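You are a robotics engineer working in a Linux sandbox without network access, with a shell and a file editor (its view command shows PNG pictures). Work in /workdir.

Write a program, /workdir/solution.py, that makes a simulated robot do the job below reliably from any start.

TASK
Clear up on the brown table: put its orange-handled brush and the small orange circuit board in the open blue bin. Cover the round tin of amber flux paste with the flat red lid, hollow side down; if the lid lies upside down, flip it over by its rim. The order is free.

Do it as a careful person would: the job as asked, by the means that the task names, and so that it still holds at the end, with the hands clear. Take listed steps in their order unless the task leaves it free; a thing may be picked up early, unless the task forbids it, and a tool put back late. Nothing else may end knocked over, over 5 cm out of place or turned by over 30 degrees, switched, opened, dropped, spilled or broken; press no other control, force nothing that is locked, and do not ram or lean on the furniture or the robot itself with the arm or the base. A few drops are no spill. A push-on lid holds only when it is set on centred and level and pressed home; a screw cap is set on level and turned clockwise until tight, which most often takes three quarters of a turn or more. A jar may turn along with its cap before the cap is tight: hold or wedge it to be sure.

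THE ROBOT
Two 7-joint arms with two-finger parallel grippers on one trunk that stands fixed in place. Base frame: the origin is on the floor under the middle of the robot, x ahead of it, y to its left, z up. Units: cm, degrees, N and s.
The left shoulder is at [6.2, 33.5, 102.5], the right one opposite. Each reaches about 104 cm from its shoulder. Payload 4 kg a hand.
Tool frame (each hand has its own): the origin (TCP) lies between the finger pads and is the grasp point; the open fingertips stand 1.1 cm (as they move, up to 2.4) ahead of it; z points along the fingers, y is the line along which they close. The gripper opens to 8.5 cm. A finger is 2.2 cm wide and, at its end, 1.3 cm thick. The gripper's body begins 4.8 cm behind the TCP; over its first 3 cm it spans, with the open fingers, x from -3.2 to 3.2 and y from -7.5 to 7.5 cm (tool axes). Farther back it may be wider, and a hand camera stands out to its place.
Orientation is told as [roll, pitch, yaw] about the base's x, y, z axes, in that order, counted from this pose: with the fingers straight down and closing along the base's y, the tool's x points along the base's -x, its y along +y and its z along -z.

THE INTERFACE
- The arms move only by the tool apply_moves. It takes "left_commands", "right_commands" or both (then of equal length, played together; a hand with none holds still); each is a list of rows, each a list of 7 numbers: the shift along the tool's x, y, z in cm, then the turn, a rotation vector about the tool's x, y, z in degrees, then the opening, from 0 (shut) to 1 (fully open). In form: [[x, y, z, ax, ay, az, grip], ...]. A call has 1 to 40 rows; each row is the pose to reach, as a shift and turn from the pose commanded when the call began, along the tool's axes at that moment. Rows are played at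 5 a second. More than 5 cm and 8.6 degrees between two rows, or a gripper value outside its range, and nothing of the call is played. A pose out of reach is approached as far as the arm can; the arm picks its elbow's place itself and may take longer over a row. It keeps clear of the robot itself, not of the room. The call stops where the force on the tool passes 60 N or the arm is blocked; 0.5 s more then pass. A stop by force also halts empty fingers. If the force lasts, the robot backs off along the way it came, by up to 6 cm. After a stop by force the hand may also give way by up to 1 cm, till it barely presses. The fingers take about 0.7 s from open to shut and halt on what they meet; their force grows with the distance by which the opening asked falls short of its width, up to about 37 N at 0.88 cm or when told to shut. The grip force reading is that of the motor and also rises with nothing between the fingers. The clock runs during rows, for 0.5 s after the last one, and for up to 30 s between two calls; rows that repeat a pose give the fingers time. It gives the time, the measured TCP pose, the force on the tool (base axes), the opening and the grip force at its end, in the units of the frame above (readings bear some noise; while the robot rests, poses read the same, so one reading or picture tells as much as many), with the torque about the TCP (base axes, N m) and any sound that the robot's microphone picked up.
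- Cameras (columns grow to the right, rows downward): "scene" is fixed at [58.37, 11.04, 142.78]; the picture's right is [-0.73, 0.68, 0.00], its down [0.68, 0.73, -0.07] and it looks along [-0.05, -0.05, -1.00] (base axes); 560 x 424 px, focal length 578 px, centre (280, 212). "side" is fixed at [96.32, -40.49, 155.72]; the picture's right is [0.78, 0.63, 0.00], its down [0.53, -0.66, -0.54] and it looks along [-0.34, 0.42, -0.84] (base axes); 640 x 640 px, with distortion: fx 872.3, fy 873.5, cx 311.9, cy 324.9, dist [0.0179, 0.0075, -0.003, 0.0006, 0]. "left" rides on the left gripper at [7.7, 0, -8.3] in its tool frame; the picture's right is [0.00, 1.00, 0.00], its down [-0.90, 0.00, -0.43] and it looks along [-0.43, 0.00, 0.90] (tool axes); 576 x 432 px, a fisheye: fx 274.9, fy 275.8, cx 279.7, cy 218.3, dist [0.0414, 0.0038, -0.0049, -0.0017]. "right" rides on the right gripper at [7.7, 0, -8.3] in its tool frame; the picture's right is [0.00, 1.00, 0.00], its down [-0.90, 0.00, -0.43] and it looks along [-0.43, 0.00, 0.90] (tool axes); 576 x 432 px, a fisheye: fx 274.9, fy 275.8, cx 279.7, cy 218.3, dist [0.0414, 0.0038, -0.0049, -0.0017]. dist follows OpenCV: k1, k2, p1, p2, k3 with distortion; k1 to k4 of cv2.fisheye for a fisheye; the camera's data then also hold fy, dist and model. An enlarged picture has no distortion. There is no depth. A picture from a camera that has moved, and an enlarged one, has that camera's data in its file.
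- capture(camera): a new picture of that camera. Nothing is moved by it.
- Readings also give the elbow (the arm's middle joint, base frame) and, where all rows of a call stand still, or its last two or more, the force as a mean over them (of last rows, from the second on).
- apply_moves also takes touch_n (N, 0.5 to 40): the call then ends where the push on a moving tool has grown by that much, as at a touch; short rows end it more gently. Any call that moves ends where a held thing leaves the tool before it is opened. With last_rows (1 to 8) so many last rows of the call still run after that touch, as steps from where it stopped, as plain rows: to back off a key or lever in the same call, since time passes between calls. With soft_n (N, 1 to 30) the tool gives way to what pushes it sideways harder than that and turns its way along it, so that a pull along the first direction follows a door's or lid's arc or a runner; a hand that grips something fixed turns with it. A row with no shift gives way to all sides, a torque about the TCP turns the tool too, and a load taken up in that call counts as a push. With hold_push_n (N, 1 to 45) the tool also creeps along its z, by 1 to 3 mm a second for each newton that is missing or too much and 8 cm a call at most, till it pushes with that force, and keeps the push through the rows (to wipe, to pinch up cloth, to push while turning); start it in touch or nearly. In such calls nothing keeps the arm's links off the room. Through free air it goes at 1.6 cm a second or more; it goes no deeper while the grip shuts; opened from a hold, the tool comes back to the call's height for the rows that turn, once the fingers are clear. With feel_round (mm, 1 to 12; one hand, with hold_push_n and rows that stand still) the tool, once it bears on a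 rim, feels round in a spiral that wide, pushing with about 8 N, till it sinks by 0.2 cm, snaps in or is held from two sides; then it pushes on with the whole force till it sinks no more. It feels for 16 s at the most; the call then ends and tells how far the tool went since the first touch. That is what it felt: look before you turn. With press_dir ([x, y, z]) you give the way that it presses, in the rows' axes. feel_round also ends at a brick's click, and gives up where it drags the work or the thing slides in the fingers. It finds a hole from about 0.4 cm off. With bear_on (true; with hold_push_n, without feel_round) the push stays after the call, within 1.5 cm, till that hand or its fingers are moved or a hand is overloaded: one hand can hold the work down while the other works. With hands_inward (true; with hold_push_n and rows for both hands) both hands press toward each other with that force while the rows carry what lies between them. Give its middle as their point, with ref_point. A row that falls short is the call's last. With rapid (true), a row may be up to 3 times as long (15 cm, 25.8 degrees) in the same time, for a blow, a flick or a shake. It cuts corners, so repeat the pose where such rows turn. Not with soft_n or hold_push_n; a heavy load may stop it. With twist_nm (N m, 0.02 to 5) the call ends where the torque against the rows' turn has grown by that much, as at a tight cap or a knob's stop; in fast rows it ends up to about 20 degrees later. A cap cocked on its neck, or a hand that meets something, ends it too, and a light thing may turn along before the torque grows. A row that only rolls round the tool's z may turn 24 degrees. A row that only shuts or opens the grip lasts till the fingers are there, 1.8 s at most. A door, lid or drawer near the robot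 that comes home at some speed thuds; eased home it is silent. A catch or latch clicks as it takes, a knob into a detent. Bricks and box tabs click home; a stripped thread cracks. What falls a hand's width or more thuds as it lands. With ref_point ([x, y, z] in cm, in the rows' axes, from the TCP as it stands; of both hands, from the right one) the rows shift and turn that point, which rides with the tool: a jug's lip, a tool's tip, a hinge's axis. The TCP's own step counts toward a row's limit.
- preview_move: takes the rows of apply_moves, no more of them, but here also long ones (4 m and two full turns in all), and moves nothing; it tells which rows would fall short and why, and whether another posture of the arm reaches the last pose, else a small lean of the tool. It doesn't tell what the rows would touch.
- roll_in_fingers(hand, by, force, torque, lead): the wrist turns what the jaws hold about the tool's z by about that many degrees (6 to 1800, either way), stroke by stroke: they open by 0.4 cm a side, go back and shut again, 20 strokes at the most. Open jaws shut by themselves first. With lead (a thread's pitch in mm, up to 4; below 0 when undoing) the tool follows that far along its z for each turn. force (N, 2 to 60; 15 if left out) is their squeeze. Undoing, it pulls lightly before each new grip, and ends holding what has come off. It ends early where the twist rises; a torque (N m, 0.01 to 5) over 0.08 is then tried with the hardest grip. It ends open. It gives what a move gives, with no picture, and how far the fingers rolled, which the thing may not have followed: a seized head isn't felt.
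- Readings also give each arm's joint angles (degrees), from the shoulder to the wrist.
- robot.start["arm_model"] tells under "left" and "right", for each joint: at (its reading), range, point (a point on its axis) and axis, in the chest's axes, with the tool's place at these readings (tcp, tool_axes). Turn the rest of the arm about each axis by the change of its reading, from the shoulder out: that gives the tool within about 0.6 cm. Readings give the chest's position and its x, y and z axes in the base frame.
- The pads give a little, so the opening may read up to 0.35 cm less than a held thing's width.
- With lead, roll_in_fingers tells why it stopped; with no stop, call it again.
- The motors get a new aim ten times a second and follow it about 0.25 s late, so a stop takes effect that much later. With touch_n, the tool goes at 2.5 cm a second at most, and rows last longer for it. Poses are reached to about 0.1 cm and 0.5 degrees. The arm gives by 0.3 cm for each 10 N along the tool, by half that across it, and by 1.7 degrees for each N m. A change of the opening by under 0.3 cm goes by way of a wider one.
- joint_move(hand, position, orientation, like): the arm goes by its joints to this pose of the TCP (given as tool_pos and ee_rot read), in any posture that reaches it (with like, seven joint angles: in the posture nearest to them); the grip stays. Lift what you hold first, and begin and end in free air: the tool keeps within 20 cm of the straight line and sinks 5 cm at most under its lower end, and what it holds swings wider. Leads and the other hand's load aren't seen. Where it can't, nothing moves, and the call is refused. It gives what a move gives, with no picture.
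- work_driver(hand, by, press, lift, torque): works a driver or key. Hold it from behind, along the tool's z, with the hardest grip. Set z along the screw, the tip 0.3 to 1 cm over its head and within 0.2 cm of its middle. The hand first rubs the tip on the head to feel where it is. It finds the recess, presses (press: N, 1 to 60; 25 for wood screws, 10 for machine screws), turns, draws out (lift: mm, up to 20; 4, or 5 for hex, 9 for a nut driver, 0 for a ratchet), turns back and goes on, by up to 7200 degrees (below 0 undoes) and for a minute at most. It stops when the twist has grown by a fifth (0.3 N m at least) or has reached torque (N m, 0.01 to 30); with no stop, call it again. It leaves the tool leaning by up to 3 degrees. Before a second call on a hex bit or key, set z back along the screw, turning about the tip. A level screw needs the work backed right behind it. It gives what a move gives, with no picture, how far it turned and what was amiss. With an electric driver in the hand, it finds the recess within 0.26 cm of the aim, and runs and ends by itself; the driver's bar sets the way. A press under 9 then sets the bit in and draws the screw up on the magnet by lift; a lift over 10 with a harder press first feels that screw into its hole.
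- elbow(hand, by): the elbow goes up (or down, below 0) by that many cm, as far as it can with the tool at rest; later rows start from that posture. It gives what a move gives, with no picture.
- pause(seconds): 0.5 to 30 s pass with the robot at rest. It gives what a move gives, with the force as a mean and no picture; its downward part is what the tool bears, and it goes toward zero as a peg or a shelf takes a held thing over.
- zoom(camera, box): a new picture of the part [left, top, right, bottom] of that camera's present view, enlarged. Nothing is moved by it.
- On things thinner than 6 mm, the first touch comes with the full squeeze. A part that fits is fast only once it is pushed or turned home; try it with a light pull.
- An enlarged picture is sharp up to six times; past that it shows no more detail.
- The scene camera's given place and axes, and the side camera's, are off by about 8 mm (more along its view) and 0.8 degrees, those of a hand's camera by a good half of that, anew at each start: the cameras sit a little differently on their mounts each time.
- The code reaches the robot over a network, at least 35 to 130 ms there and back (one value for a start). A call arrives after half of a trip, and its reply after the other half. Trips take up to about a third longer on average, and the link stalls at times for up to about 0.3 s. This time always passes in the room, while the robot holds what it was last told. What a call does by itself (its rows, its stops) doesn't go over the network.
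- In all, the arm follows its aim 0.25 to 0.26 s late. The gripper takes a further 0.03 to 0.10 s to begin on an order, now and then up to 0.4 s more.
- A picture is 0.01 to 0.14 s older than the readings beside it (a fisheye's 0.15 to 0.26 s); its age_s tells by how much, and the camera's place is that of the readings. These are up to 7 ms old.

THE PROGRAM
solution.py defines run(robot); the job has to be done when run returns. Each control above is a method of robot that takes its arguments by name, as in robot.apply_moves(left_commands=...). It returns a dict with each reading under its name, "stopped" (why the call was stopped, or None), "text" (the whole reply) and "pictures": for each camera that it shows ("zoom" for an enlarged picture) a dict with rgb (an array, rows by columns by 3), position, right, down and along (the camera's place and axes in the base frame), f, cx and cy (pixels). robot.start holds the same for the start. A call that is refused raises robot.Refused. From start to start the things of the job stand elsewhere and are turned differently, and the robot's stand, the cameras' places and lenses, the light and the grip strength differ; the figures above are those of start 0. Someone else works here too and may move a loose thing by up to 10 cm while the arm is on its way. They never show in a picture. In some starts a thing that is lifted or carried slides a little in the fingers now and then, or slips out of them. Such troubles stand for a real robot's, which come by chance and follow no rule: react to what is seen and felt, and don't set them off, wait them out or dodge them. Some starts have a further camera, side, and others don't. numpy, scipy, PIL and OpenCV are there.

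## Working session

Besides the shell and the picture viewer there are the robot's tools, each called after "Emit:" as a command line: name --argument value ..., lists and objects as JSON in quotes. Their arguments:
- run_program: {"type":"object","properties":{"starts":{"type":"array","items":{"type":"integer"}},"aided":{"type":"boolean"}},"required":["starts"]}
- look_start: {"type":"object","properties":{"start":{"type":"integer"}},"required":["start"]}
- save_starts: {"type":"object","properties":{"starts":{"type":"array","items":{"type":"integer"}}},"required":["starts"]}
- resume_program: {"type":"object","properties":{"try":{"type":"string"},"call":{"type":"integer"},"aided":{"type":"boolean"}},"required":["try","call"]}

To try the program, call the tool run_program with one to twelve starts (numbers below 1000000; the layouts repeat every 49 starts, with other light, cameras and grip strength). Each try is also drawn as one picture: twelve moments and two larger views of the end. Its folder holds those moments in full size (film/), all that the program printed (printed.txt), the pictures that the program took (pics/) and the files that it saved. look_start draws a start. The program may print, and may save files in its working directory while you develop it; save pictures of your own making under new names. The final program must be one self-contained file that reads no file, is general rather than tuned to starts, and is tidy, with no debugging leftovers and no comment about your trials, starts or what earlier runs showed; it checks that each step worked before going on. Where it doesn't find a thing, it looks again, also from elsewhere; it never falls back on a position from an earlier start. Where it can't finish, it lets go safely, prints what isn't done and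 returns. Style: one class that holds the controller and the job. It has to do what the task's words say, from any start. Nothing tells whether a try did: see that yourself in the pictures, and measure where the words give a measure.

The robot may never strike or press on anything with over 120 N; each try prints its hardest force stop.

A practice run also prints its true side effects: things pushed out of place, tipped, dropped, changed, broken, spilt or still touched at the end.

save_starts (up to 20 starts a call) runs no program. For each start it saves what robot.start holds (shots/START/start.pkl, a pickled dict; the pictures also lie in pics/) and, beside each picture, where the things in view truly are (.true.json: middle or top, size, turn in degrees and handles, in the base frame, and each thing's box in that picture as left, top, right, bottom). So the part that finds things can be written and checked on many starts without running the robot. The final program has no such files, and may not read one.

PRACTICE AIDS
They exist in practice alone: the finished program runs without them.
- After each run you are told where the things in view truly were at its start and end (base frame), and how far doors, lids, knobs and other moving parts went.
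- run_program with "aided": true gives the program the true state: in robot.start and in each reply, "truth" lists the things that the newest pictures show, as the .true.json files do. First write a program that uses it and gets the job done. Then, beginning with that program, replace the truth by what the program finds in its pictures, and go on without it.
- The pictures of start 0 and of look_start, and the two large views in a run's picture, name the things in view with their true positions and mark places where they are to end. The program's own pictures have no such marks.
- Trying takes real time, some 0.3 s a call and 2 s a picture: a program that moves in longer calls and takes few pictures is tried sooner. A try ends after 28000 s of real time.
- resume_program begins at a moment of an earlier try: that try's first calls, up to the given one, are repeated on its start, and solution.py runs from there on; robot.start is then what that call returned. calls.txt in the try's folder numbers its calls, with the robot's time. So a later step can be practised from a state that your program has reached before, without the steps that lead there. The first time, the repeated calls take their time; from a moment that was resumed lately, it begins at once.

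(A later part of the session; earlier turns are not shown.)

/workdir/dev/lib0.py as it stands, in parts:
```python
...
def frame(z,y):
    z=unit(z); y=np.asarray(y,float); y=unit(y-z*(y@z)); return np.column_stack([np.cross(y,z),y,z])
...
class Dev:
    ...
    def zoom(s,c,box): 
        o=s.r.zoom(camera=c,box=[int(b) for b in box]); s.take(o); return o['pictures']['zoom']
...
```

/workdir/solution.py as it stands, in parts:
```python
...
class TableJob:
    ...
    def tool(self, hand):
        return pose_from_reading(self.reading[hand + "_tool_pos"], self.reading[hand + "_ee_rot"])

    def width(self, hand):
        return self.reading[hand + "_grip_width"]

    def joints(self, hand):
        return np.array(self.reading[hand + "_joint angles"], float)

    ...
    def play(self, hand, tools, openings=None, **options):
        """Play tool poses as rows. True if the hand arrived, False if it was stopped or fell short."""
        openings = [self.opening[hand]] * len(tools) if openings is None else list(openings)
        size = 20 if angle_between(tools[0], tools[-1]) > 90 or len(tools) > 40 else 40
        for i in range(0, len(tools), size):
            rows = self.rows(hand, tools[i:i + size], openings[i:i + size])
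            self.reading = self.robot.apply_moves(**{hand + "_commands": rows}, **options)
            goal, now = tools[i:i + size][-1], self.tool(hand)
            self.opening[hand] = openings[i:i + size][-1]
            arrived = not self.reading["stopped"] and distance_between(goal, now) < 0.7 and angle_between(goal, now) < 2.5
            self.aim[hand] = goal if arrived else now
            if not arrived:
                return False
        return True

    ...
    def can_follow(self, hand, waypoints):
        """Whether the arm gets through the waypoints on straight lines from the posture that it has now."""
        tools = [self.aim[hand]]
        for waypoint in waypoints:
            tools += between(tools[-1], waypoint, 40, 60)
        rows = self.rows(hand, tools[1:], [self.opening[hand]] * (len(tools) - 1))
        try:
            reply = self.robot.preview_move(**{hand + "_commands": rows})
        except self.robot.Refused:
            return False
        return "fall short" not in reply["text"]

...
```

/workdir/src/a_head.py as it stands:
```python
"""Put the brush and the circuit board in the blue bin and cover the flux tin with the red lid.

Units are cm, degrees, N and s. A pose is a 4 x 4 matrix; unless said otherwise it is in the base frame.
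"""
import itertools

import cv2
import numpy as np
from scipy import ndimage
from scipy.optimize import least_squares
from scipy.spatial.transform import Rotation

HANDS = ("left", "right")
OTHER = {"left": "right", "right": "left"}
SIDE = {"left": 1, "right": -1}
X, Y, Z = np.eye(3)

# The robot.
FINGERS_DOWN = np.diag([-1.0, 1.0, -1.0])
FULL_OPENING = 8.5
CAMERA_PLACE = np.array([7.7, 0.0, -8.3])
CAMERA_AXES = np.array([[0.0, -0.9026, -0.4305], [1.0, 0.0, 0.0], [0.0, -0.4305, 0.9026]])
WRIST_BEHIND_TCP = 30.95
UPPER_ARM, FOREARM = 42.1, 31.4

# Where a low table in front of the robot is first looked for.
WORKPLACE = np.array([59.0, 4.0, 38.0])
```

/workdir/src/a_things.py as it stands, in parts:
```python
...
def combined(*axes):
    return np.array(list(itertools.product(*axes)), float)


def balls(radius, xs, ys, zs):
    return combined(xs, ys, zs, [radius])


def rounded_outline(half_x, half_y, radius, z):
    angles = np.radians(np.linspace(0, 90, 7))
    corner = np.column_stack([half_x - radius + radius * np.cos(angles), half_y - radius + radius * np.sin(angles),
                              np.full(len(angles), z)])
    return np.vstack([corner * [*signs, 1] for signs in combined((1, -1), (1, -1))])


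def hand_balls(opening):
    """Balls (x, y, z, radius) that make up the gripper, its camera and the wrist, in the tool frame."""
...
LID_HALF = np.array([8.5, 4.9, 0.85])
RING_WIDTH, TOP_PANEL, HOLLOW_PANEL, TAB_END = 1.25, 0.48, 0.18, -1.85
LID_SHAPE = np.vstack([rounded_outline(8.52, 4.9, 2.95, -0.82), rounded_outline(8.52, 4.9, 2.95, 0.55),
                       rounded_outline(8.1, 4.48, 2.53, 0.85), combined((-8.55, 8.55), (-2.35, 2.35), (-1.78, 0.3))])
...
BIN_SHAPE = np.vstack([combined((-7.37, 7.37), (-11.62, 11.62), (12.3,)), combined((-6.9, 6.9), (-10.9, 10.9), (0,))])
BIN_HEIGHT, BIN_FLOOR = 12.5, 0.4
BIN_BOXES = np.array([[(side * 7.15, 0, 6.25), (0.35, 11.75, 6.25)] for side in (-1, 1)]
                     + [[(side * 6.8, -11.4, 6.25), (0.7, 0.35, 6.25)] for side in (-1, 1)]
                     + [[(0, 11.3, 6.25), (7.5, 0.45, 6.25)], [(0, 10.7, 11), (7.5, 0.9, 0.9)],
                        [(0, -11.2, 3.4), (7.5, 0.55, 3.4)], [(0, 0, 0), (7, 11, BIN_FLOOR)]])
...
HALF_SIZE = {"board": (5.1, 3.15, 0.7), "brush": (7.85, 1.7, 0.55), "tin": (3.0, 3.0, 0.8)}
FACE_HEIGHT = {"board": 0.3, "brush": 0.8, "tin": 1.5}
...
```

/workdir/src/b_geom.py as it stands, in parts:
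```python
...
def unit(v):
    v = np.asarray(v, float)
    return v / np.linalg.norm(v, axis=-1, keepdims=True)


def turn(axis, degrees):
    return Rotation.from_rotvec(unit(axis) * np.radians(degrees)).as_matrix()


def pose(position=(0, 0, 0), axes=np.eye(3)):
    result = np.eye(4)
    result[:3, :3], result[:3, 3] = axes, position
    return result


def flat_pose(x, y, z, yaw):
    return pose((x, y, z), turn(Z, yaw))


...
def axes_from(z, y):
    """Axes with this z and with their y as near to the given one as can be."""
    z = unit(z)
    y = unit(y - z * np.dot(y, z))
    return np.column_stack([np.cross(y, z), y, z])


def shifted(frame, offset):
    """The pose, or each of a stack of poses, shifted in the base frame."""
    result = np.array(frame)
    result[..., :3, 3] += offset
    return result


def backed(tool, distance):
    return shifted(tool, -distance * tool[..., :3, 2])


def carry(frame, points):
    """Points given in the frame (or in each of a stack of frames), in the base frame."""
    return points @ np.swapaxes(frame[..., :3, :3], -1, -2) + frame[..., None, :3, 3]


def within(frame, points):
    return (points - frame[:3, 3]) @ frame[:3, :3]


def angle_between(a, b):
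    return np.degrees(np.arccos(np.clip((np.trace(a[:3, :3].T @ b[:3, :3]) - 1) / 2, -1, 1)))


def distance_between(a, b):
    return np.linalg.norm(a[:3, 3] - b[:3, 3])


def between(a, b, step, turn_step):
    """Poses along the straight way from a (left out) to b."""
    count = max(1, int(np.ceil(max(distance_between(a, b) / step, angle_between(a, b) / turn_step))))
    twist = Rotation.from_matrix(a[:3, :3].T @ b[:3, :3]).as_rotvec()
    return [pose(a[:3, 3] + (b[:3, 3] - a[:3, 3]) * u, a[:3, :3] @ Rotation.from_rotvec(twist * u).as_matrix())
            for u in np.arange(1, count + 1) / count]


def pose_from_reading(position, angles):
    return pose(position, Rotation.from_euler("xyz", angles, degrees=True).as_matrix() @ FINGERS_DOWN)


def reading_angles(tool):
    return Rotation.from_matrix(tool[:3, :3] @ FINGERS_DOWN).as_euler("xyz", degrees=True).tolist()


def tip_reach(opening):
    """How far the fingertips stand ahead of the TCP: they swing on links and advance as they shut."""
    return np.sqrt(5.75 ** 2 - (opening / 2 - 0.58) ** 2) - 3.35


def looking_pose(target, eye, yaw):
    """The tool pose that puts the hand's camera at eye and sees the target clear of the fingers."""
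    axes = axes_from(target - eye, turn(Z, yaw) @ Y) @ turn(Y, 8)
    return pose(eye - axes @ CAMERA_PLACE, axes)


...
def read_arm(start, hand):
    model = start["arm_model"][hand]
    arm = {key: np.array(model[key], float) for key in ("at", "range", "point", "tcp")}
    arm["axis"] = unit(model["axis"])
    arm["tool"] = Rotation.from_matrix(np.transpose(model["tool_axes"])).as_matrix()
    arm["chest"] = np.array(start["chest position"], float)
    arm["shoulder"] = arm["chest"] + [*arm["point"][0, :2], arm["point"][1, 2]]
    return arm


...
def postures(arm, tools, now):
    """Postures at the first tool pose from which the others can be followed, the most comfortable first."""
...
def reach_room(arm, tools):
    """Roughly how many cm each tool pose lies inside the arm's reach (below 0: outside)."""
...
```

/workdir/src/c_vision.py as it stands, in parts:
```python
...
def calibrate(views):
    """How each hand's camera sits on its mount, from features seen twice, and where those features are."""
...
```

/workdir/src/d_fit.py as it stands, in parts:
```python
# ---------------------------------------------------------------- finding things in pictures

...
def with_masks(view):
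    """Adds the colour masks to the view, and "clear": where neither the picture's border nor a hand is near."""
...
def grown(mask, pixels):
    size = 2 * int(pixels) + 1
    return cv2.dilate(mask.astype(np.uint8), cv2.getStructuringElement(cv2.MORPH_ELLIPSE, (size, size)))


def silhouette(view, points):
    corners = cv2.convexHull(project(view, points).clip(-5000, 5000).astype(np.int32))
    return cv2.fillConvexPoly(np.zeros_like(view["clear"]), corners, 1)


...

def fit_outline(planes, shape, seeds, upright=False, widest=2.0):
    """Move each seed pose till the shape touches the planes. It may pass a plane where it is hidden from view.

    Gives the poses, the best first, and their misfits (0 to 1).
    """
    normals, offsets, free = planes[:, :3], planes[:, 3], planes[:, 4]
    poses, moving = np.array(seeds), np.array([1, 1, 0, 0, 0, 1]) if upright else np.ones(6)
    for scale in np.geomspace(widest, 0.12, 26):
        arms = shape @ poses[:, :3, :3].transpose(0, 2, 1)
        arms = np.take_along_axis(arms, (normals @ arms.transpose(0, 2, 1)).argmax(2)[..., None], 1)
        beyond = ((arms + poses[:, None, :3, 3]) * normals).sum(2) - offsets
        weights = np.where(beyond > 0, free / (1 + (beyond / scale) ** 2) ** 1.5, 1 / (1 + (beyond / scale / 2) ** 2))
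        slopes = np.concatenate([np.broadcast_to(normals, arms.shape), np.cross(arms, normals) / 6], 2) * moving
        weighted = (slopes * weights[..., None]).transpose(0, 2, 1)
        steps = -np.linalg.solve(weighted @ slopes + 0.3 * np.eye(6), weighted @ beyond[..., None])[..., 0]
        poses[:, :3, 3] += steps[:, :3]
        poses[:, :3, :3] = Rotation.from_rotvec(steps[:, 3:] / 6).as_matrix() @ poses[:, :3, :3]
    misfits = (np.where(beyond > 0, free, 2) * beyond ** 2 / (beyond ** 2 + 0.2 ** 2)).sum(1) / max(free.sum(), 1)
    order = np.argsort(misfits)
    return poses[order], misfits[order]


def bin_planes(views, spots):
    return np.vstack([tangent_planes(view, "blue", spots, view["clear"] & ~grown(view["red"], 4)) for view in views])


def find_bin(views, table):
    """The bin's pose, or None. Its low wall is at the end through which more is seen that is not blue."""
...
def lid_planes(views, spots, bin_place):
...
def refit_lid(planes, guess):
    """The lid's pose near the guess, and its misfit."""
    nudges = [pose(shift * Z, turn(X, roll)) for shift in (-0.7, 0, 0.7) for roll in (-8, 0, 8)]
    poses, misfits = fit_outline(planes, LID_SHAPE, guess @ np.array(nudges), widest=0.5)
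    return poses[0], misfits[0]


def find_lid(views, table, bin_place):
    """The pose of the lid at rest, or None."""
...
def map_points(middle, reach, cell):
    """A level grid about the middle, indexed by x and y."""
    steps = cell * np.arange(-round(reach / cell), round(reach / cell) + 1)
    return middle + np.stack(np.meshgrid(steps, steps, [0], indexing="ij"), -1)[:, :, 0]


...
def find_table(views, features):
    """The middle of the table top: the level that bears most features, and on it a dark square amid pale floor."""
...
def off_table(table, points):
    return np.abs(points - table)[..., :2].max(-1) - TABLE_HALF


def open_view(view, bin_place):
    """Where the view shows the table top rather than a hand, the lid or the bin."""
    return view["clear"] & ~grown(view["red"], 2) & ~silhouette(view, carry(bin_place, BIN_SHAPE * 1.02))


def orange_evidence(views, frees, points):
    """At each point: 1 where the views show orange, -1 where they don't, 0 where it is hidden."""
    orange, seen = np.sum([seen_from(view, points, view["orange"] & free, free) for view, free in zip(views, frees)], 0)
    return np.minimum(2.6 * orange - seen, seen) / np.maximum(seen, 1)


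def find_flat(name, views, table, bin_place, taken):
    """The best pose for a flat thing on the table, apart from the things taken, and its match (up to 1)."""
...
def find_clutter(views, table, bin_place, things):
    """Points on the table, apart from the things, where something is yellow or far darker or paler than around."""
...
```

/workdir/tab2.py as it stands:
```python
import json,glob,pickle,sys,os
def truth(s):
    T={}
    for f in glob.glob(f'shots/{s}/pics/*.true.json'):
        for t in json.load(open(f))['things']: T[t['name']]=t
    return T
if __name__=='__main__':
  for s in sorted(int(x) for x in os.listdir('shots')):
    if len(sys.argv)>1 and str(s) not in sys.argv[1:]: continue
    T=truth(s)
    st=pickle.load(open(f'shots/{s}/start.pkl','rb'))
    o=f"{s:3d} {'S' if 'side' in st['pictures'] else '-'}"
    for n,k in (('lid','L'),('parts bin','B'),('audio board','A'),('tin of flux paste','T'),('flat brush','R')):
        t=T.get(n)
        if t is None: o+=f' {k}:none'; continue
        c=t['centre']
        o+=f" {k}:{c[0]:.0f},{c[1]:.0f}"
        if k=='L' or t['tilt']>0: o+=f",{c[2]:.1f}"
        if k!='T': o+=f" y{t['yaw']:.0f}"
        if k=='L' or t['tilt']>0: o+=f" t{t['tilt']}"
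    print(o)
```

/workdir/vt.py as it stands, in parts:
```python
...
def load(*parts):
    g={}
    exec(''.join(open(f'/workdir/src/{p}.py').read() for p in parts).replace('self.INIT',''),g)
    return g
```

View /workdir/v1.png

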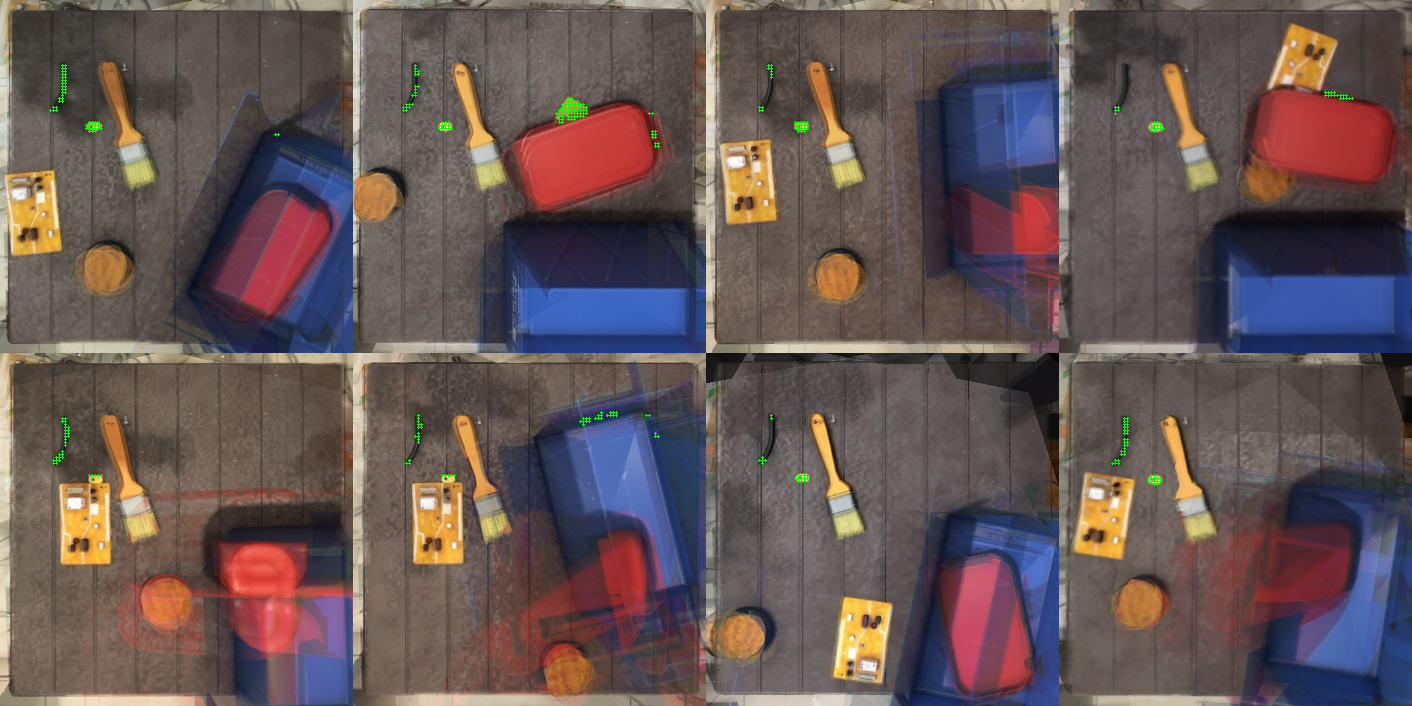

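```bash
cd /workdir; cat > src/e_plan.py <<'E'
# ---------------------------------------------------------------- grasps and clearances

def body_balls(name):
    """Balls along the edge of a thing, in its own frame."""
    if name == "lid":
        rim = np.vstack([rounded_outline(7.7, 4.1, 2.1, 0)[::2], combined(np.arange(-4.2, 5, 1.4), (-4.1, 4.1), (0,))])
        return np.vstack([np.pad(rim, ((0, 0), (0, 1)), constant_values=0.85),
                          balls(0.3, (-8.5, 8.5), np.linspace(-2.3, 2.3, 7), (TAB_END + 0.3, -0.5))])
    x, y, z = HALF_SIZE[name]
    return balls(z, np.linspace(z - x, x - z, 9), (z - y, 0, y - z), (z,))


def placed(frame, parts):
    """Balls given in the frame (or in each of a stack of frames), in the base frame."""
    middles = carry(frame, parts[:, :3])
    return np.concatenate([middles, np.broadcast_to(parts[:, 3:], (*middles.shape[:-1], 1))], -1)


def lowest(parts):
    return (parts[..., 2] - parts[..., 3]).min(-1)


def gap_to_boxes(parts, boxes):
    gap = np.full(parts.shape[:-2], 99.0)
    for place, half in boxes:
        outside = np.abs(within(place, parts[..., :3])) - half
        distance = np.linalg.norm(np.maximum(outside, 0), axis=-1) + np.minimum(outside.max(-1), 0)
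        gap = np.minimum(gap, (distance - parts[..., 3]).min(-1))
    return gap


def gap_to_balls(parts, others):
    distance = np.linalg.norm(parts[..., :, None, :3] - others[:, :3], axis=-1)
    return (distance - parts[..., :, None, 3] - others[:, 3]).min((-1, -2), initial=99)


def shortfall(value, wanted, least):
    """A cost: 0 where the value is as large as wanted, 1 at the least that will do, endless below."""
    return np.where(value < least, np.inf, np.maximum(0, wanted - value) / (wanted - least))


def rim_grasp(edge, normal, top, pitch, lean, flip):
    """A pinch on the lid's rim at the edge point: on the ring from its top side, else on the skirt in its hollow.

    The tool stands at pitch to the lid's plane and leans along the rim. The inner fingertip lands on the panel
    ("open") and slides out to the rim while the fingers close ("shut").
    """
    face, sin, cos = 1 if top else -1, np.sin(np.radians(pitch)), np.cos(np.radians(pitch))
    along = turn(normal, lean) @ (-face * sin * Z - cos * normal)
    axes = axes_from(along, normal * flip)
    at_tab = abs(normal[0]) > 0.9
    thickness = (RING_WIDTH + (LID_HALF[2] - TOP_PANEL) * cos / sin if top else 0.28) + 0.2 * at_tab
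    width, opening = (thickness / sin, 2.9) if top else (thickness, 2.0)
    level = (TOP_PANEL if top else HOLLOW_PANEL) + face * (1.1 * abs(np.sin(np.radians(lean))) + 1.15 * max(0, -cos))

    def tool(inset, gap):
        return pose(edge - inset * normal + level * Z + axes[:, 1] * flip * gap / 2 - along * tip_reach(gap), axes)

    if top:
        cost = abs(pitch - 76) / 9 + 1.5 * at_tab + 0.2 * abs(edge[0]) * (not at_tab)
    else:
        cost = abs(pitch - 90) / 6 + abs(lean) / 14 * (1 - 0.5 * at_tab) + 2 * abs(normal[0] * normal[1])
    return {"open": tool(thickness + (0.6 if top else 0.85), opening), "shut": tool(thickness, width),
            "opening": opening, "width": width, "top": top, "cost": cost}


def flat_grasp(x, width, opening, lean, flip, cost):
    """A grasp across a flat thing, x along it, with the fingertips just off the table and leaning along it."""
    axes = turn(Y, lean) @ turn(Z, 90 - 90 * flip) @ FINGERS_DOWN
    tips = x * X + 1.1 * abs(np.sin(np.radians(lean))) * Z
    return {"open": pose(tips - axes[:, 2] * tip_reach(opening), axes), "opening": opening, "width": width,
            "shut": pose(tips - axes[:, 2] * tip_reach(width), axes), "top": True, "cost": cost + abs(lean) / 14}


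def all_grasps():
    sides = [(np.array([x, side * 4.9, 0]), side * Y) for side in (1, -1) for x in (-4.2, -2.1, 0, 2.1, 4.2)]
    ends = [(side * 8.7 * X, side * X) for side in (1, -1)]
    corners = [(np.array([5.55 * a, 1.95 * b, 0]) + 2.95 * normal, normal)
               for a, b in combined((1, -1), (1, -1)) for normal in [unit([0.55 * a, b, 0])]]
    leans, flips = (0, -9, 9, -18, 18, -27, 27, -35, 35), (1, -1)
    return {
        "lid": [rim_grasp(*rim, True, pitch, 0, flip) for rim in sides + ends for pitch in (86, 76, 69, 62)
                for flip in flips]
        + [rim_grasp(*rim, False, pitch, lean, flip) for rim in sides + ends + corners for pitch in (90, 80, 97, 104)
           for lean in (0, -13, 13, -26, 26) for flip in flips],
        "board": [flat_grasp(x, 6.3, 8.0, lean, flip, 0.5 * abs(x)) for x in (0, -1.5, 1.5, -3, 3) for lean in leans
                  for flip in flips],
        "brush": [flat_grasp(x, 1.4, 3.2, lean, flip, 0.4 * abs(x + 1)) for x in (-1, -2.5, -4.5) for lean in leans
                  for flip in flips]}


E
cat > src/m_motion.py <<'E'
# ---------------------------------------------------------------- the controller and the job

class TableJob:
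    """Drives the robot through the job. A step that goes wrong raises RuntimeError and is planned anew."""

    def __init__(self, robot):
        self.robot = robot
        self.reading = robot.start
        self.arm = {hand: read_arm(robot.start, hand) for hand in HANDS}
        self.aim = {hand: self.tool(hand) for hand in HANDS}
        self.opening = {hand: FULL_OPENING for hand in HANDS}
        self.mount = {hand: np.eye(4) for hand in HANDS}
        self.grasps = all_grasps()
        self.chance = np.random.default_rng(0)
        self.table = WORKPLACE
        self.calibrated = False
        self.bin = self.lid = None
        self.things = {}                    # flat things on the table, by name
        self.clutter = np.zeros((0, 4))     # balls on the small things that are to stay as they are
        self.stowed = {}                    # what was put in the bin, with its pose in the bin's frame
        self.covered_tin = None             # where the tin was when the lid went over it
        self.load = None                    # what a hand holds: name, hand, grasp, and "place" in the tool frame
        self.views = []
        self.troubles = 0

    # ------------------------------------------------------------ readings and moves

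    def tool(self, hand):
        return pose_from_reading(self.reading[hand + "_tool_pos"], self.reading[hand + "_ee_rot"])

    def width(self, hand):
        return self.reading[hand + "_grip_width"]

    def joints(self, hand):
        return np.array(self.reading[hand + "_joint angles"], float)

    def holds(self, hand):
        return self.load is not None and self.load["hand"] == hand

    def body(self, hand):
        """Balls on the hand and on what it holds, in the tool frame."""
        parts = hand_balls(self.width(hand))
        return np.vstack([parts, placed(self.load["place"], body_balls(self.load["name"]))]) if self.holds(hand) else parts

    def rows(self, hand, tools, openings):
        relative = np.linalg.inv(self.aim[hand]) @ np.array(tools)
        twists = Rotation.from_matrix(relative[:, :3, :3]).as_rotvec(degrees=True)
        return np.column_stack([relative[:, :3, 3], twists, np.clip(np.array(openings) / FULL_OPENING, 0, 1)]).tolist()

    def play(self, hand, tools, openings=None, **options):
        """Play tool poses as rows. True if the hand arrived, False if it was stopped or fell short."""
        openings = [self.opening[hand]] * len(tools) if openings is None else list(openings)
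        size = 20 if max(angle_between(self.aim[hand], tool) for tool in tools) > 100 else 40
        for i in range(0, len(tools), size):
            rows = self.rows(hand, tools[i:i + size], openings[i:i + size])
            self.reading = self.robot.apply_moves(**{hand + "_commands": rows}, **options)
            goal, now = tools[i:i + size][-1], self.tool(hand)
            self.opening[hand] = openings[i:i + size][-1]
            arrived = not self.reading["stopped"] and distance_between(goal, now) < 0.7 and angle_between(goal, now) < 2.5
            self.aim[hand] = goal if arrived else now
            if not arrived:
                return False
        return True

    def move(self, hand, *waypoints, step=3.0, **options):
        """Go through the waypoints on straight lines, more slowly with a load."""
        pace = 0.6 if self.holds(hand) else 1
        tools = [self.aim[hand]]
        for waypoint in waypoints:
            tools += between(tools[-1], waypoint, min(step, 3.5 * pace), 7.5 * pace)
        return self.play(hand, tools[1:], **options)

    def must_move(self, hand, *waypoints, **options):
        if not self.move(hand, *waypoints, **options):
            raise RuntimeError(f"the {hand} hand did not arrive ({self.reading['stopped']})")

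    def feel_toward(self, hand, goal):
        """Creep toward the goal. True if something was touched on the way."""
        return not self.move(hand, goal, step=0.1, touch_n=2)

    def set_opening(self, hand, opening):
        self.play(hand, [self.aim[hand]] * 2, [opening] * 2)

    def can_follow(self, hand, waypoints):
        """Whether the arm gets through the waypoints on straight lines from the posture that it has now."""
        tools = [self.aim[hand]]
        for waypoint in waypoints:
            tools += between(tools[-1], waypoint, 40, 60)
        rows = self.rows(hand, tools[1:], [self.opening[hand]] * (len(tools) - 1))
        try:
            reply = self.robot.preview_move(**{hand + "_commands": rows})
        except self.robot.Refused:
            return False
        return "fall short" not in reply["text"]

    def raised(self, hand, tool, extra=0.0):
        """The pose, lifted if need be so that the hand and its load pass over all that stands on the table."""
        top = self.table[2] + BIN_HEIGHT
        if self.lid is not None:
            top = max(top, carry(self.lid, LID_SHAPE)[:, 2].max())
        return shifted(tool, Z * max(0, top + 2.5 + extra - lowest(placed(tool, self.body(hand)))))

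    def straight_way(self, hand, start, goal):
        """Waypoints up from the start, across and down to the goal, or None if the other hand is in the way."""
        ends = np.array([self.raised(hand, start), self.raised(hand, goal)])
        across = between(*ends, 4, 10)
        ends = shifted(ends, Z * max(self.raised(hand, tool)[2, 3] - tool[2, 3] for tool in across))
        other = placed(self.tool(OTHER[hand]), self.body(OTHER[hand]))
        passing = placed(np.array(between(*ends, 4, 10)), self.body(hand))
        return [*ends, goal] if gap_to_balls(passing, other).min() > 2 else None

    def travel(self, hand, goal, then=()):
        """Go to the goal in a posture from which the further waypoints can be followed. False if there is none."""
        way = self.straight_way(hand, self.aim[hand], goal)
        if way and self.can_follow(hand, [*way, *then]):
            self.must_move(hand, *way)
            return True
        height = self.table[2] + (36 if self.holds(hand) else 30)
        start, end = (shifted(tool, Z * max(0, height - tool[2, 3])) for tool in (self.aim[hand], goal))
        chain = [end]
        for waypoint in (goal, *then):
            chain += between(chain[-1], waypoint, 25, 50)
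        for posture in postures(self.arm[hand], chain, self.joints(hand)):
            if self.aim[hand][2, 3] < height - 1:
                self.move(hand, start)
            try:
                self.reading = self.robot.joint_move(hand=hand, position=end[:3, 3].tolist(),
                                                     orientation=reading_angles(end), like=posture.tolist())
            except self.robot.Refused:
                continue
            self.aim[hand] = self.tool(hand)
            if self.reading["stopped"] or distance_between(end, self.aim[hand]) > 1.5:
                raise RuntimeError(f"the {hand} arm was stopped on its way ({self.reading['stopped']})")
            if self.can_follow(hand, [goal, *then]):
                self.must_move(hand, goal)
                return True
        return False

    def park(self, hand):
        """Take the hand to its own side, high up, from where its camera sees the table."""
        for eye in ((-17, 29, 46), (-15, 24, 44), (-20, 20, 44)):
            goal = looking_pose(WORKPLACE, WORKPLACE + np.multiply(eye, [1, SIDE[hand], 1]), 10 * SIDE[hand])
            if distance_between(goal, self.tool(hand)) < 1 or self.travel(hand, goal):
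                return
        raise RuntimeError(f"the {hand} hand cannot get out of the way")

    # ------------------------------------------------------------ looking

    def pictures(self, *wishes):
        """For each (hand, target, radius) an enlarged picture of what lies within the radius about the target."""
        self.reading = self.robot.pause(seconds=0.5)
        views = []
        for hand, target, radius in wishes:
            lens = self.robot.start["pictures"][hand]
            x, y, z = within(self.tool(hand) @ pose(CAMERA_PLACE, CAMERA_AXES), np.asarray(target, float))
            off_axis = np.arctan2(np.hypot(x, y), z)
            middle = [lens["cx"], lens["cy"]] + lens["f"] * off_axis * unit([x + 1e-9, y])
            half = np.clip(lens["f"] * np.arctan(radius / np.linalg.norm([x, y, z])), 30, 205)
            middle = np.clip(middle, half, np.array(lens["rgb"].shape[1::-1]) - half)
            box = np.concatenate([middle - half, middle + half]).astype(int).tolist()
            shot = self.robot.zoom(camera=hand, box=box)["pictures"]["zoom"]
            axes = Rotation.from_matrix(np.column_stack([shot["right"], shot["down"], shot["along"]])).as_matrix()
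            nominal = pose(shot["position"], axes)
            views.append(with_masks({
                "rgb": np.asarray(shot["rgb"]), "f": shot["f"], "centre": np.array([shot["cx"], shot["cy"]]),
                "hand": hand, "nominal": nominal, "camera": nominal @ self.mount[hand],
                "hands": {h: (self.tool(h), self.width(h)) for h in HANDS}}))
        return views

    def calibrate_cameras(self):
        """Look at the workplace from several sides with both hands, to learn how their cameras sit and find the table."""
        views = []
        for eye, yaw, target in (((-14, 21, 48), 10, (0, 0, 0)), ((-16, 16, 30), 0, (-6, 2, 0)),
                                 ((3, 17, 47), 85, (0, 2, 0))):
            places = {hand: WORKPLACE + np.multiply([target, eye], [1, SIDE[hand], 1]) for hand in HANDS}
            arrived = [hand for hand in HANDS if self.travel(hand, looking_pose(*places[hand], yaw * SIDE[hand]))]
            views += self.pictures(*[(hand, places[hand][0], 32) for hand in arrived])
        self.mount, features = calibrate(views)
        views = [with_masks(dict(view, camera=view["nominal"] @ self.mount[view["hand"]])) for view in views]
        table = find_table(views, features)
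        if table is None:
            raise RuntimeError("the table is not found")
        self.table, self.calibrated = table, True
        return views

    def look_from(self, hand, target, eye):
        """A picture of the target from about that place (none if the hand cannot get there)."""
        tools = np.array([looking_pose(target, eye + back * unit(self.arm[hand]["shoulder"] - eye), yaw)
                          for back in (0, 4, 8, 13) for yaw in range(-180, 180, 30)])
        other = placed(self.tool(OTHER[hand]), self.body(OTHER[hand]))
        costs = (np.repeat([0, 1, 2, 3.5], 12) + [angle_between(tool, self.aim[hand]) / 70 for tool in tools]
                 + 2 * shortfall(reach_room(self.arm[hand], tools), 5, 1)
                 + shortfall(gap_to_balls(placed(tools, self.body(hand)), other), 14, 8))
        for i in np.argsort(costs)[:4]:
            if np.isfinite(costs[i]) and self.travel(hand, tools[i]):
                return self.pictures((hand, target, 30))
        return []

    def note_things(self, views, whole):
        """Update the flat things on the table. Unless the views show the whole table, what they hide is kept."""
        found = {}
        for name in ("tin", "board", "brush"):
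            if self.load is None or name != self.load["name"]:
                place, score = find_flat(name, views, self.table, self.bin, found)
                if score > 0.54:
                    found[name] = place
                elif name in self.things and not whole:
                    patch = carry(self.things[name], map_points(FACE_HEIGHT[name] * Z, 1.2, 0.3))
                    if orange_evidence(views, [open_view(view, self.bin) for view in views], patch).mean() > -0.8:
                        found[name] = self.things[name]
        self.things = found

    def survey(self):
        """Find everything anew, with empty hands. After trouble the table is looked at from other places too."""
        if self.calibrated:
            for hand in sorted(HANDS, key=lambda hand: self.aim[hand][2, 3]):
                self.park(hand)
            views = self.pictures(*[(hand, self.table, 32) for hand in HANDS])
            views += self.look_over_bin()
        else:
            views = self.calibrate_cameras()
        for eye in ((-8, 14, 42), (6, -12, 42), (-16, -4, 34), None):
            self.bin = find_bin(views, self.table)
            self.lid = None if self.bin is None else find_lid(views, self.table, self.bin)
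            if self.lid is not None:
                self.note_things(views, whole=True)
                missing = {"tin", "board", "brush"} - {*self.things, *self.stowed}
                if not missing or eye is None or self.lid[2, 3] < self.table[2] + 4 or self.troubles == 0:
                    break
            if eye is None:
                raise RuntimeError("the bin or the lid is not found")
            hand = "left" if eye[1] > 0 else "right"
            self.park(OTHER[hand])
            views = views[-4:] + self.look_from(hand, self.table, self.table + eye + self.chance.normal(0, 2, 3))
        self.views = views
        self.stowed = {name: place for name, place in self.stowed.items() if name not in self.things}
        self.note_clutter(views)

    def look_over_bin(self):
        target = self.table if self.bin is None else self.bin[:3, 3]
        return self.look_from("left", (target + self.table) / 2, target + 44 * Z)

    def note_clutter(self, views):
        points = find_clutter(views, self.table, self.bin, self.things)
        self.clutter = np.pad(points, ((0, 0), (0, 1)), constant_values=0.1)

    def glance(self, hand, target):
        """Look from where the hands are, for anything may have been moved: at the target and at the whole table."""
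        views = self.pictures((hand, target, 22), (OTHER[hand], self.table, 32))
        if self.load and self.load["name"] != "lid":
            held = carry(self.tool(hand) @ self.load["place"], body_balls(self.load["name"])[:, :3] * 1.35)
            views = [dict(view, clear=view["clear"] & ~grown(silhouette(view, held), 8)) for view in views]
        planes = bin_planes(views, carry(self.bin, combined((-7, 0, 7), (-10, 0, 10), (1, 6, 11))))
        seeds = [shifted(self.bin, offset) for offset in combined((0, -5, 5), (0, -5, 5), (0,))]
        if planes[:, 4].sum() > 30:
            poses, misfits = fit_outline(planes, BIN_SHAPE, seeds, upright=True)
            stayed = outline_misfit(planes, BIN_SHAPE, self.bin[None])[0]
            if misfits[0] < stayed - 0.15 and distance_between(poses[0], self.bin) > 0.6:
                self.bin = poses[0]
        self.note_things(views, whole=False)
        return views

    def measure_lid(self, views, guess):
        """The lid's pose by these views, if it is near the guess."""
        planes = lid_planes(views, carry(guess, body_balls("lid")[:, :3]), self.bin)
        if planes[:, 4].sum() > 20:
            lid, misfit = refit_lid(planes, guess)
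            if misfit < 0.6 and distance_between(lid, guess) < 5 and angle_between(lid, guess) < 45:
                return lid
        raise RuntimeError("the lid is not where it was expected")

E
python3 - <<'E'
s=open('/workdir/src/d_fit.py').read()
a=s.index("    misfits = (np.where(beyond > 0"); b=s.index("    order = np.argsort(misfits)")
s=s[:a]+"    misfits = outline_misfit(planes, shape, poses)\n"+s[b:]
s=s.replace('def fit_outline(','''def outline_misfit(planes, shape, poses):
    """From 0 to about 1: how badly the shape, in each pose, touches the planes."""
    beyond = (carry(poses, shape) @ planes[:, :3].T).max(1) - planes[:, 3]
    counted = np.where(beyond > 0, planes[:, 4], 2) * beyond ** 2 / (beyond ** 2 + 0.2 ** 2)
    return counted.sum(1) / max(planes[:, 4].sum(), 1)


def fit_outline(''').replace("Gives the poses, the best first, and their misfits (0 to 1).","Gives the poses, the best first, and their misfits.")
open('/workdir/src/d_fit.py','w').write(s)
E
cat > src/n_job.py <<'E'
    # ------------------------------------------------------------ planning

    def obstacles(self, without=None):
        """Boxes (pose, half size) round what stands on the table."""
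        boxes = [(self.bin @ pose(middle), half) for middle, half in BIN_BOXES]
        boxes += [(place @ pose(HALF_SIZE[name][2] * Z), np.array(HALF_SIZE[name]))
                  for name, place in self.things.items() if name not in (without, "tin")]
        if "tin" in self.things and without != "tin":
            boxes += [(self.things["tin"] @ flat_pose(0, 0, 0.8, yaw), np.array([3, 1.25, 0.8])) for yaw in (0, 45, 90, 135)]
        if self.lid is not None and without != "lid":
            boxes.append((self.lid @ pose(-0.5 * Z), LID_HALF + [0.2, 0, 0.5]))
        return boxes

    def clutter_cost(self, parts):
        """A cost for each set of balls that comes near the small things on the table."""
        if not len(self.clutter):
            return np.zeros(parts.shape[:-2])
        low = parts[..., 2] - parts[..., 3] < self.table[2] + 1.2
        gaps = np.full(low.shape, 9.0)
        gaps[low] = cKDTree(self.clutter[:, :3]).query(parts[low][:, :3])[0] - parts[low][:, 3]
        return np.clip(1 - gaps.min(-1) / 0.8, 0, 1)

    def hand_costs(self, hand, tools, opening, boxes):
        """What it costs to have the hand at each of the poses; endless where it can't reach or doesn't fit."""
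        room = np.minimum(reach_room(self.arm[hand], tools), reach_room(self.arm[hand], shifted(tools, 17 * Z)))
        costs = 3 * shortfall(room, 3.5, 0.2)
        tried = np.isfinite(costs)
        parts = placed(tools[tried], hand_balls(opening))
        height = parts[..., 2] - parts[..., 3] - self.table[2]
        over_room = np.maximum(8 - off_table(self.table, parts[..., :3]) - parts[..., 3], height - 20).min(-1)
        gap = np.minimum(gap_to_boxes(parts, boxes), np.where((height.min(-1) > -0.3) & (over_room > 0), 9, -9))
        costs[tried] += 6 * shortfall(gap, 1.3, -0.2) ** 2 + 6 * self.clutter_cost(parts)
        return costs

    def bin_places(self, name):
        """Poses on the bin's floor for a thing, and what each costs."""
        spots = combined(np.arange(-4, 4.1), np.arange(-6, 6.1, 1.5), range(0, 360, 15), (0, -10, 10))
        places = np.array([pose((x, y, BIN_FLOOR + HALF_SIZE[name][0] * abs(np.sin(np.radians(tilt)))),
                                turn(Z, yaw) @ turn(Y, tilt)) for x, y, yaw, tilt in spots])
        parts = placed(places, body_balls(name))
        room = ((6.8, 9.9) - np.abs(parts[..., :2] + (0, 0.45)) - parts[..., 3:] + (0, 0.4)).min((1, 2))
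        costs = 3 * shortfall(room, 1.8, 0.5) + np.abs(spots[:, 3]) / 5
        for other, place in self.stowed.items():
            costs += 1.0 * (gap_to_boxes(parts, [(place, np.array(HALF_SIZE[other]))]) < 0)
        return self.bin @ places[np.isfinite(costs)], costs[np.isfinite(costs)]

    def tin_places(self):
        """Poses for the lid over the tin, and what each costs."""
        if "tin" not in self.things:
            return np.zeros((0, 4, 4)), np.zeros(0)
        spots = combined(range(0, 360, 6), (0, -0.8, 0.8), (0, -0.5, 0.5))
        places = np.array([self.things["tin"] @ flat_pose(0, 0, -TAB_END, yaw) @ pose((x, y, 0)) for yaw, x, y in spots])
        parts = placed(places, body_balls("lid"))
        boxes = self.obstacles("tin")[:None if self.lid is None else -1]
        feet = carry(places, combined((-8.6, 8.6), (-1.2, 1.2), (0,)))
        costs = (4 * np.hypot(spots[:, 1], spots[:, 2]) + 5 * shortfall(gap_to_boxes(parts, boxes), 1.5, 0.15) ** 2
                 + 3 * np.maximum(0, 1 - gap_to_boxes(parts, boxes[len(BIN_BOXES):]) / 4) + 4 * self.clutter_cost(parts)
                 + 4 * np.clip(off_table(self.table, feet).max(1) + 1, 0, 1.5))
        return places[np.isfinite(costs)], costs[np.isfinite(costs)]

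    def table_places(self, name):
        """Free poses on the table, where either hand can take the thing up again, and what each costs."""
        spots = combined(np.arange(-14, 15, 4), np.arange(-14, 15, 4), range(0, 360, 30))
        height = -TAB_END * (name == "lid")
        places = np.array([shifted(flat_pose(x, y, height, yaw), self.table) for x, y, yaw in spots])
        parts = placed(places, body_balls(name))
        above = shifted(pose(axes=FINGERS_DOWN), self.table + 3 * Z) + 0 * places
        above[:, :2, 3] = places[:, :2, 3]
        room = np.minimum(*[reach_room(self.arm[hand], above) for hand in HANDS])
        costs = (8 * shortfall(gap_to_boxes(parts, self.obstacles(name)), 5, 0.8) + np.maximum(0, 4 - room) / 2
                 + 10 * self.clutter_cost(parts * [1, 1, 1, 2.5])
                 + 3 * shortfall(-off_table(self.table, parts[..., :3]).max(1), 4, 1.5))
        return places[np.isfinite(costs)], costs[np.isfinite(costs)]

    def destinations(self, name, aside):
        """Where the thing may be put: poses, costs and which of them finish its part of the job."""
        final = self.tin_places() if name == "lid" else self.bin_places(name)
        spare = self.table_places(name)
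        done = np.arange(len(final[1]) + len(spare[1])) < len(final[1])
        costs = np.concatenate([final[1] + (np.inf if aside else 0), spare[1] + 25])
        return np.concatenate([final[0], spare[0]]), costs, done

    def puts(self, hand, name, grasp, in_hand, destinations, came_from):
        """The few best ways to put down a thing that is held so: (cost, the thing's pose, whether it is final)."""
        places, costs, done = destinations
        tools = places @ np.linalg.inv(in_hand)
        turning = np.degrees(np.arccos(np.clip(((tools[:, :3, :3] * came_from[:3, :3]).sum((1, 2)) - 1) / 2, -1, 1)))
        costs = costs + turning / 70 + shortfall(reach_room(self.arm[hand], tools), 0.3, 0.2)
        opening = grasp["opening"] if name == "lid" else grasp["width"] + RELEASE_GAP
        boxes, found = self.obstacles(name), []
        order = np.argsort(costs)[:np.isfinite(costs).sum()]
        for batch in np.split(order, range(120, len(order), 120)):
            if not len(batch) or (len(found) > 2 and costs[batch[0]] > found[0][0] - 1):
                break
            totals = costs[batch] + self.hand_costs(hand, tools[batch], opening, boxes)
            found += [(total, places[i], done[i]) for total, i in zip(totals, batch) if np.isfinite(total)]
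            found.sort(key=lambda put: put[0])
        return found[:8]

    def picks(self, name, aside=False):
        """The best ways to take up a thing, for where it has to go: (cost, hand, grasp, put or None)."""
        place = self.lid if name == "lid" else self.things[name]
        grasps, boxes, destinations = self.grasps[name], self.obstacles(name), self.destinations(name, aside)
        tools = place @ np.array([grasp["open"] for grasp in grasps])
        openings = np.array([grasp["opening"] for grasp in grasps])
        options = []
        for hand in HANDS:
            costs = np.array([grasp["cost"] for grasp in grasps])
            costs += self.chance.random(len(grasps)) * min(self.troubles, 4)
            for opening in set(openings):
                same = openings == opening
                costs[same] += np.maximum(*[self.hand_costs(hand, backed(tools[same], back), opening, boxes)
                                            for back in (0, APPROACH)])
            options += [(cost, hand, grasp) for cost, grasp in zip(costs, grasps) if np.isfinite(cost)]
        plans = []
        for cost, hand, grasp in sorted(options, key=lambda option: option[0]):
            if len(plans) > 5 and cost > plans[0][0] - 1:
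                break
            if grasp["top"]:
                puts = self.puts(hand, name, grasp, np.linalg.inv(grasp["shut"]), destinations, place @ grasp["shut"])
                plans += [(cost + puts[0][0], hand, grasp, puts[0])] if puts else []
            else:
                plans.append((cost + (3 if hand == "left" else 7), hand, grasp, None))
            plans.sort(key=lambda plan: plan[0])
        return plans[:8]

    def handovers(self):
        """Ways to pass the lid, held on its hollow side, to the other hand: (cost, its pose in the air, grasp)."""
        giver, in_hand = self.load["hand"], self.load["place"]
        taker = OTHER[giver]
        places = np.array([
            pose(np.add(self.table, (x, y, z)), turn(Z, yaw) @ turn(X, SIDE[giver] * (90 - tilt)) @ turn(Z, spin))
            for x, y, z, yaw, tilt, spin in combined((-10, -4), (-3, 3), (21, 26), (-20, 0, 20), (-12, 0, 12),
                                                     range(0, 360, 30))])
        giving = places @ np.linalg.inv(in_hand)
        boxes = self.obstacles()
        costs = ((places[:, 2, 3] - self.table[2]) / 5 + [angle_between(tool, self.aim[giver]) / 60 for tool in giving]
                 + self.hand_costs(giver, giving, 2, boxes) + self.hand_costs(giver, backed(giving, 8), 2, boxes)
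                 + shortfall(lowest(placed(giving, self.body(giver))) - self.table[2] - BIN_HEIGHT, 2, 1))
        kept = np.argsort(costs)[:min(150, np.isfinite(costs).sum())]
        places, costs = places[kept], costs[kept]
        holding, destinations = placed(np.linalg.inv(in_hand), hand_balls(2)), self.destinations("lid", False)
        plans = []
        for grasp in self.grasps["lid"]:
            apart = distance_between(grasp["shut"], np.linalg.inv(in_hand))
            if grasp["top"] and len(kept) and apart < 11:
                gap = gap_to_balls(placed(grasp["open"], hand_balls(grasp["opening"])), holding)
                taking = places @ grasp["open"]
                totals = (costs + grasp["cost"] + 4 * shortfall(gap, 1.2, 0.3) + apart / 2
                          + self.hand_costs(taker, taking, grasp["opening"], boxes)
                          + self.hand_costs(taker, backed(taking, LOOKING_DISTANCE), grasp["opening"], boxes)
                          + self.chance.random(len(kept)) * min(self.troubles, 3))
                best = totals.argmin()
                puts = np.isfinite(totals[best]) and self.puts(
                    taker, "lid", grasp, np.linalg.inv(grasp["shut"]), destinations, taking[best])
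                plans += [(totals[best] + puts[0][0], places[best], grasp, puts[0])] if puts else []
        return sorted(plans, key=lambda plan: plan[0])[:6]

    # ------------------------------------------------------------ taking and putting

    def pinch(self, hand, place, grasp):
        """Feel forward till the fingertips land, and shut them on the thing. Gives its pose as it was felt."""
        landing = place @ grasp["open"]
        self.must_move(hand, backed(landing, APPROACH), backed(landing, 1.1), touch_n=5)
        touched = self.feel_toward(hand, backed(landing, -0.5))
        depth = within(landing, self.tool(hand)[:3, 3])[2]
        if depth < -0.6:
            raise RuntimeError("the fingers met something too early")
        place = shifted(place, landing[:3, 2] * (depth - 0.08 * touched))
        first, last = place @ grasp["open"], place @ grasp["shut"]
        way = between(first, last, max(distance_between(first, last), 0.01) / 3.5, 90)
        self.play(hand, [first, *way], np.linspace(grasp["opening"], grasp["width"] + 0.1, len(way) + 1))
        self.set_opening(hand, 0)
        if not self.grips(hand, grasp):
            raise RuntimeError(f"the fingers shut on {self.width(hand):.2f} cm, not on {grasp['width']:.2f} cm")
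        return place

    def grips(self, hand, grasp):
        return max(0.12, grasp["width"] - 0.75) < self.width(hand) < grasp["width"] + 0.75

    def check_load(self):
        if not self.grips(self.load["hand"], self.load["grasp"]):
            name, self.load = self.load["name"], None
            raise RuntimeError(f"the {name} has left the fingers")

    def lift_out(self, hand):
        """Lift the load clear of everything, first shifting it a little if the bin overhangs it."""
        start, boxes = self.aim[hand], self.obstacles(self.load["name"])

        def way(shift):
            first = shifted(start, self.bin[:3, :3] @ shift)
            return [first, self.raised(hand, first)]

        def rubbing(shift):
            first, last = way(shift)
            parts = placed(np.array(between(start, first, 0.5, 90) + between(first, last, 1, 90)), self.body(hand))
            return np.maximum(0, 0.5 - gap_to_boxes(parts, boxes)).sum() + 0.3 * np.linalg.norm(shift[:2])

        first, last = way(min(combined((0, -1, 1), (0, -1, 1, -2.2, 2.2), (1.5,)), key=rubbing))
        self.must_move(hand, first, step=0.4)
        self.must_move(hand, last, step=1.2)

    def fetch(self, name, plans):
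        """Take up a thing by one of the plans, after a last look at it from close by."""
        for _, hand, grasp, put in plans:
            place = self.lid if name == "lid" else self.things[name]
            landing = place @ grasp["open"]
            self.park(OTHER[hand])
            self.set_opening(hand, grasp["opening"])
            hover = self.raised(hand, backed(landing, APPROACH + 4))
            onward = [] if put is None else [hover, shifted(put[1] @ grasp["shut"], 17 * Z), put[1] @ grasp["shut"]]
            if self.travel(hand, hover, [landing, *onward]) or (onward and self.travel(hand, hover, [landing])):
                break
        else:
            raise RuntimeError(f"no hand gets to the {name}")
        views = self.glance(hand, place[:3, 3])
        if name == "lid":
            seen = self.measure_lid(views, place)
            if distance_between(seen, place) < 0.8 and angle_between(seen, place) < 8:
                seen = self.measure_lid(views * 2 + self.views, seen)
            self.lid = seen
        elif name in self.things:
            seen = min(self.things[name], self.things[name] @ flat_pose(0, 0, 0, 180 * (name == "board")),
                       key=lambda turned: angle_between(turned, place))
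        else:
            raise RuntimeError(f"the {name} is not where it was")
        landing = seen @ grasp["open"]
        if distance_between(seen, place) > 1.5 or angle_between(seen, place) > 12 or gap_to_boxes(
                placed(landing, hand_balls(grasp["opening"])), self.obstacles(name)) < -0.5:
            raise RuntimeError(f"the {name} or something beside it has been moved")
        self.must_move(hand, shifted(backed(landing, APPROACH), 3 * Z))
        seen = self.pinch(hand, seen, grasp)
        self.load = {"name": name, "hand": hand, "grasp": grasp, "place": np.linalg.inv(self.tool(hand)) @ seen}
        self.things.pop(name, None)
        if name == "lid":
            self.lid = self.covered_tin = None
        self.lift_out(hand)
        self.check_load()

    def measure_load(self, views):
        """See how the lid sits in the fingers now."""
        tool = self.tool(self.load["hand"])
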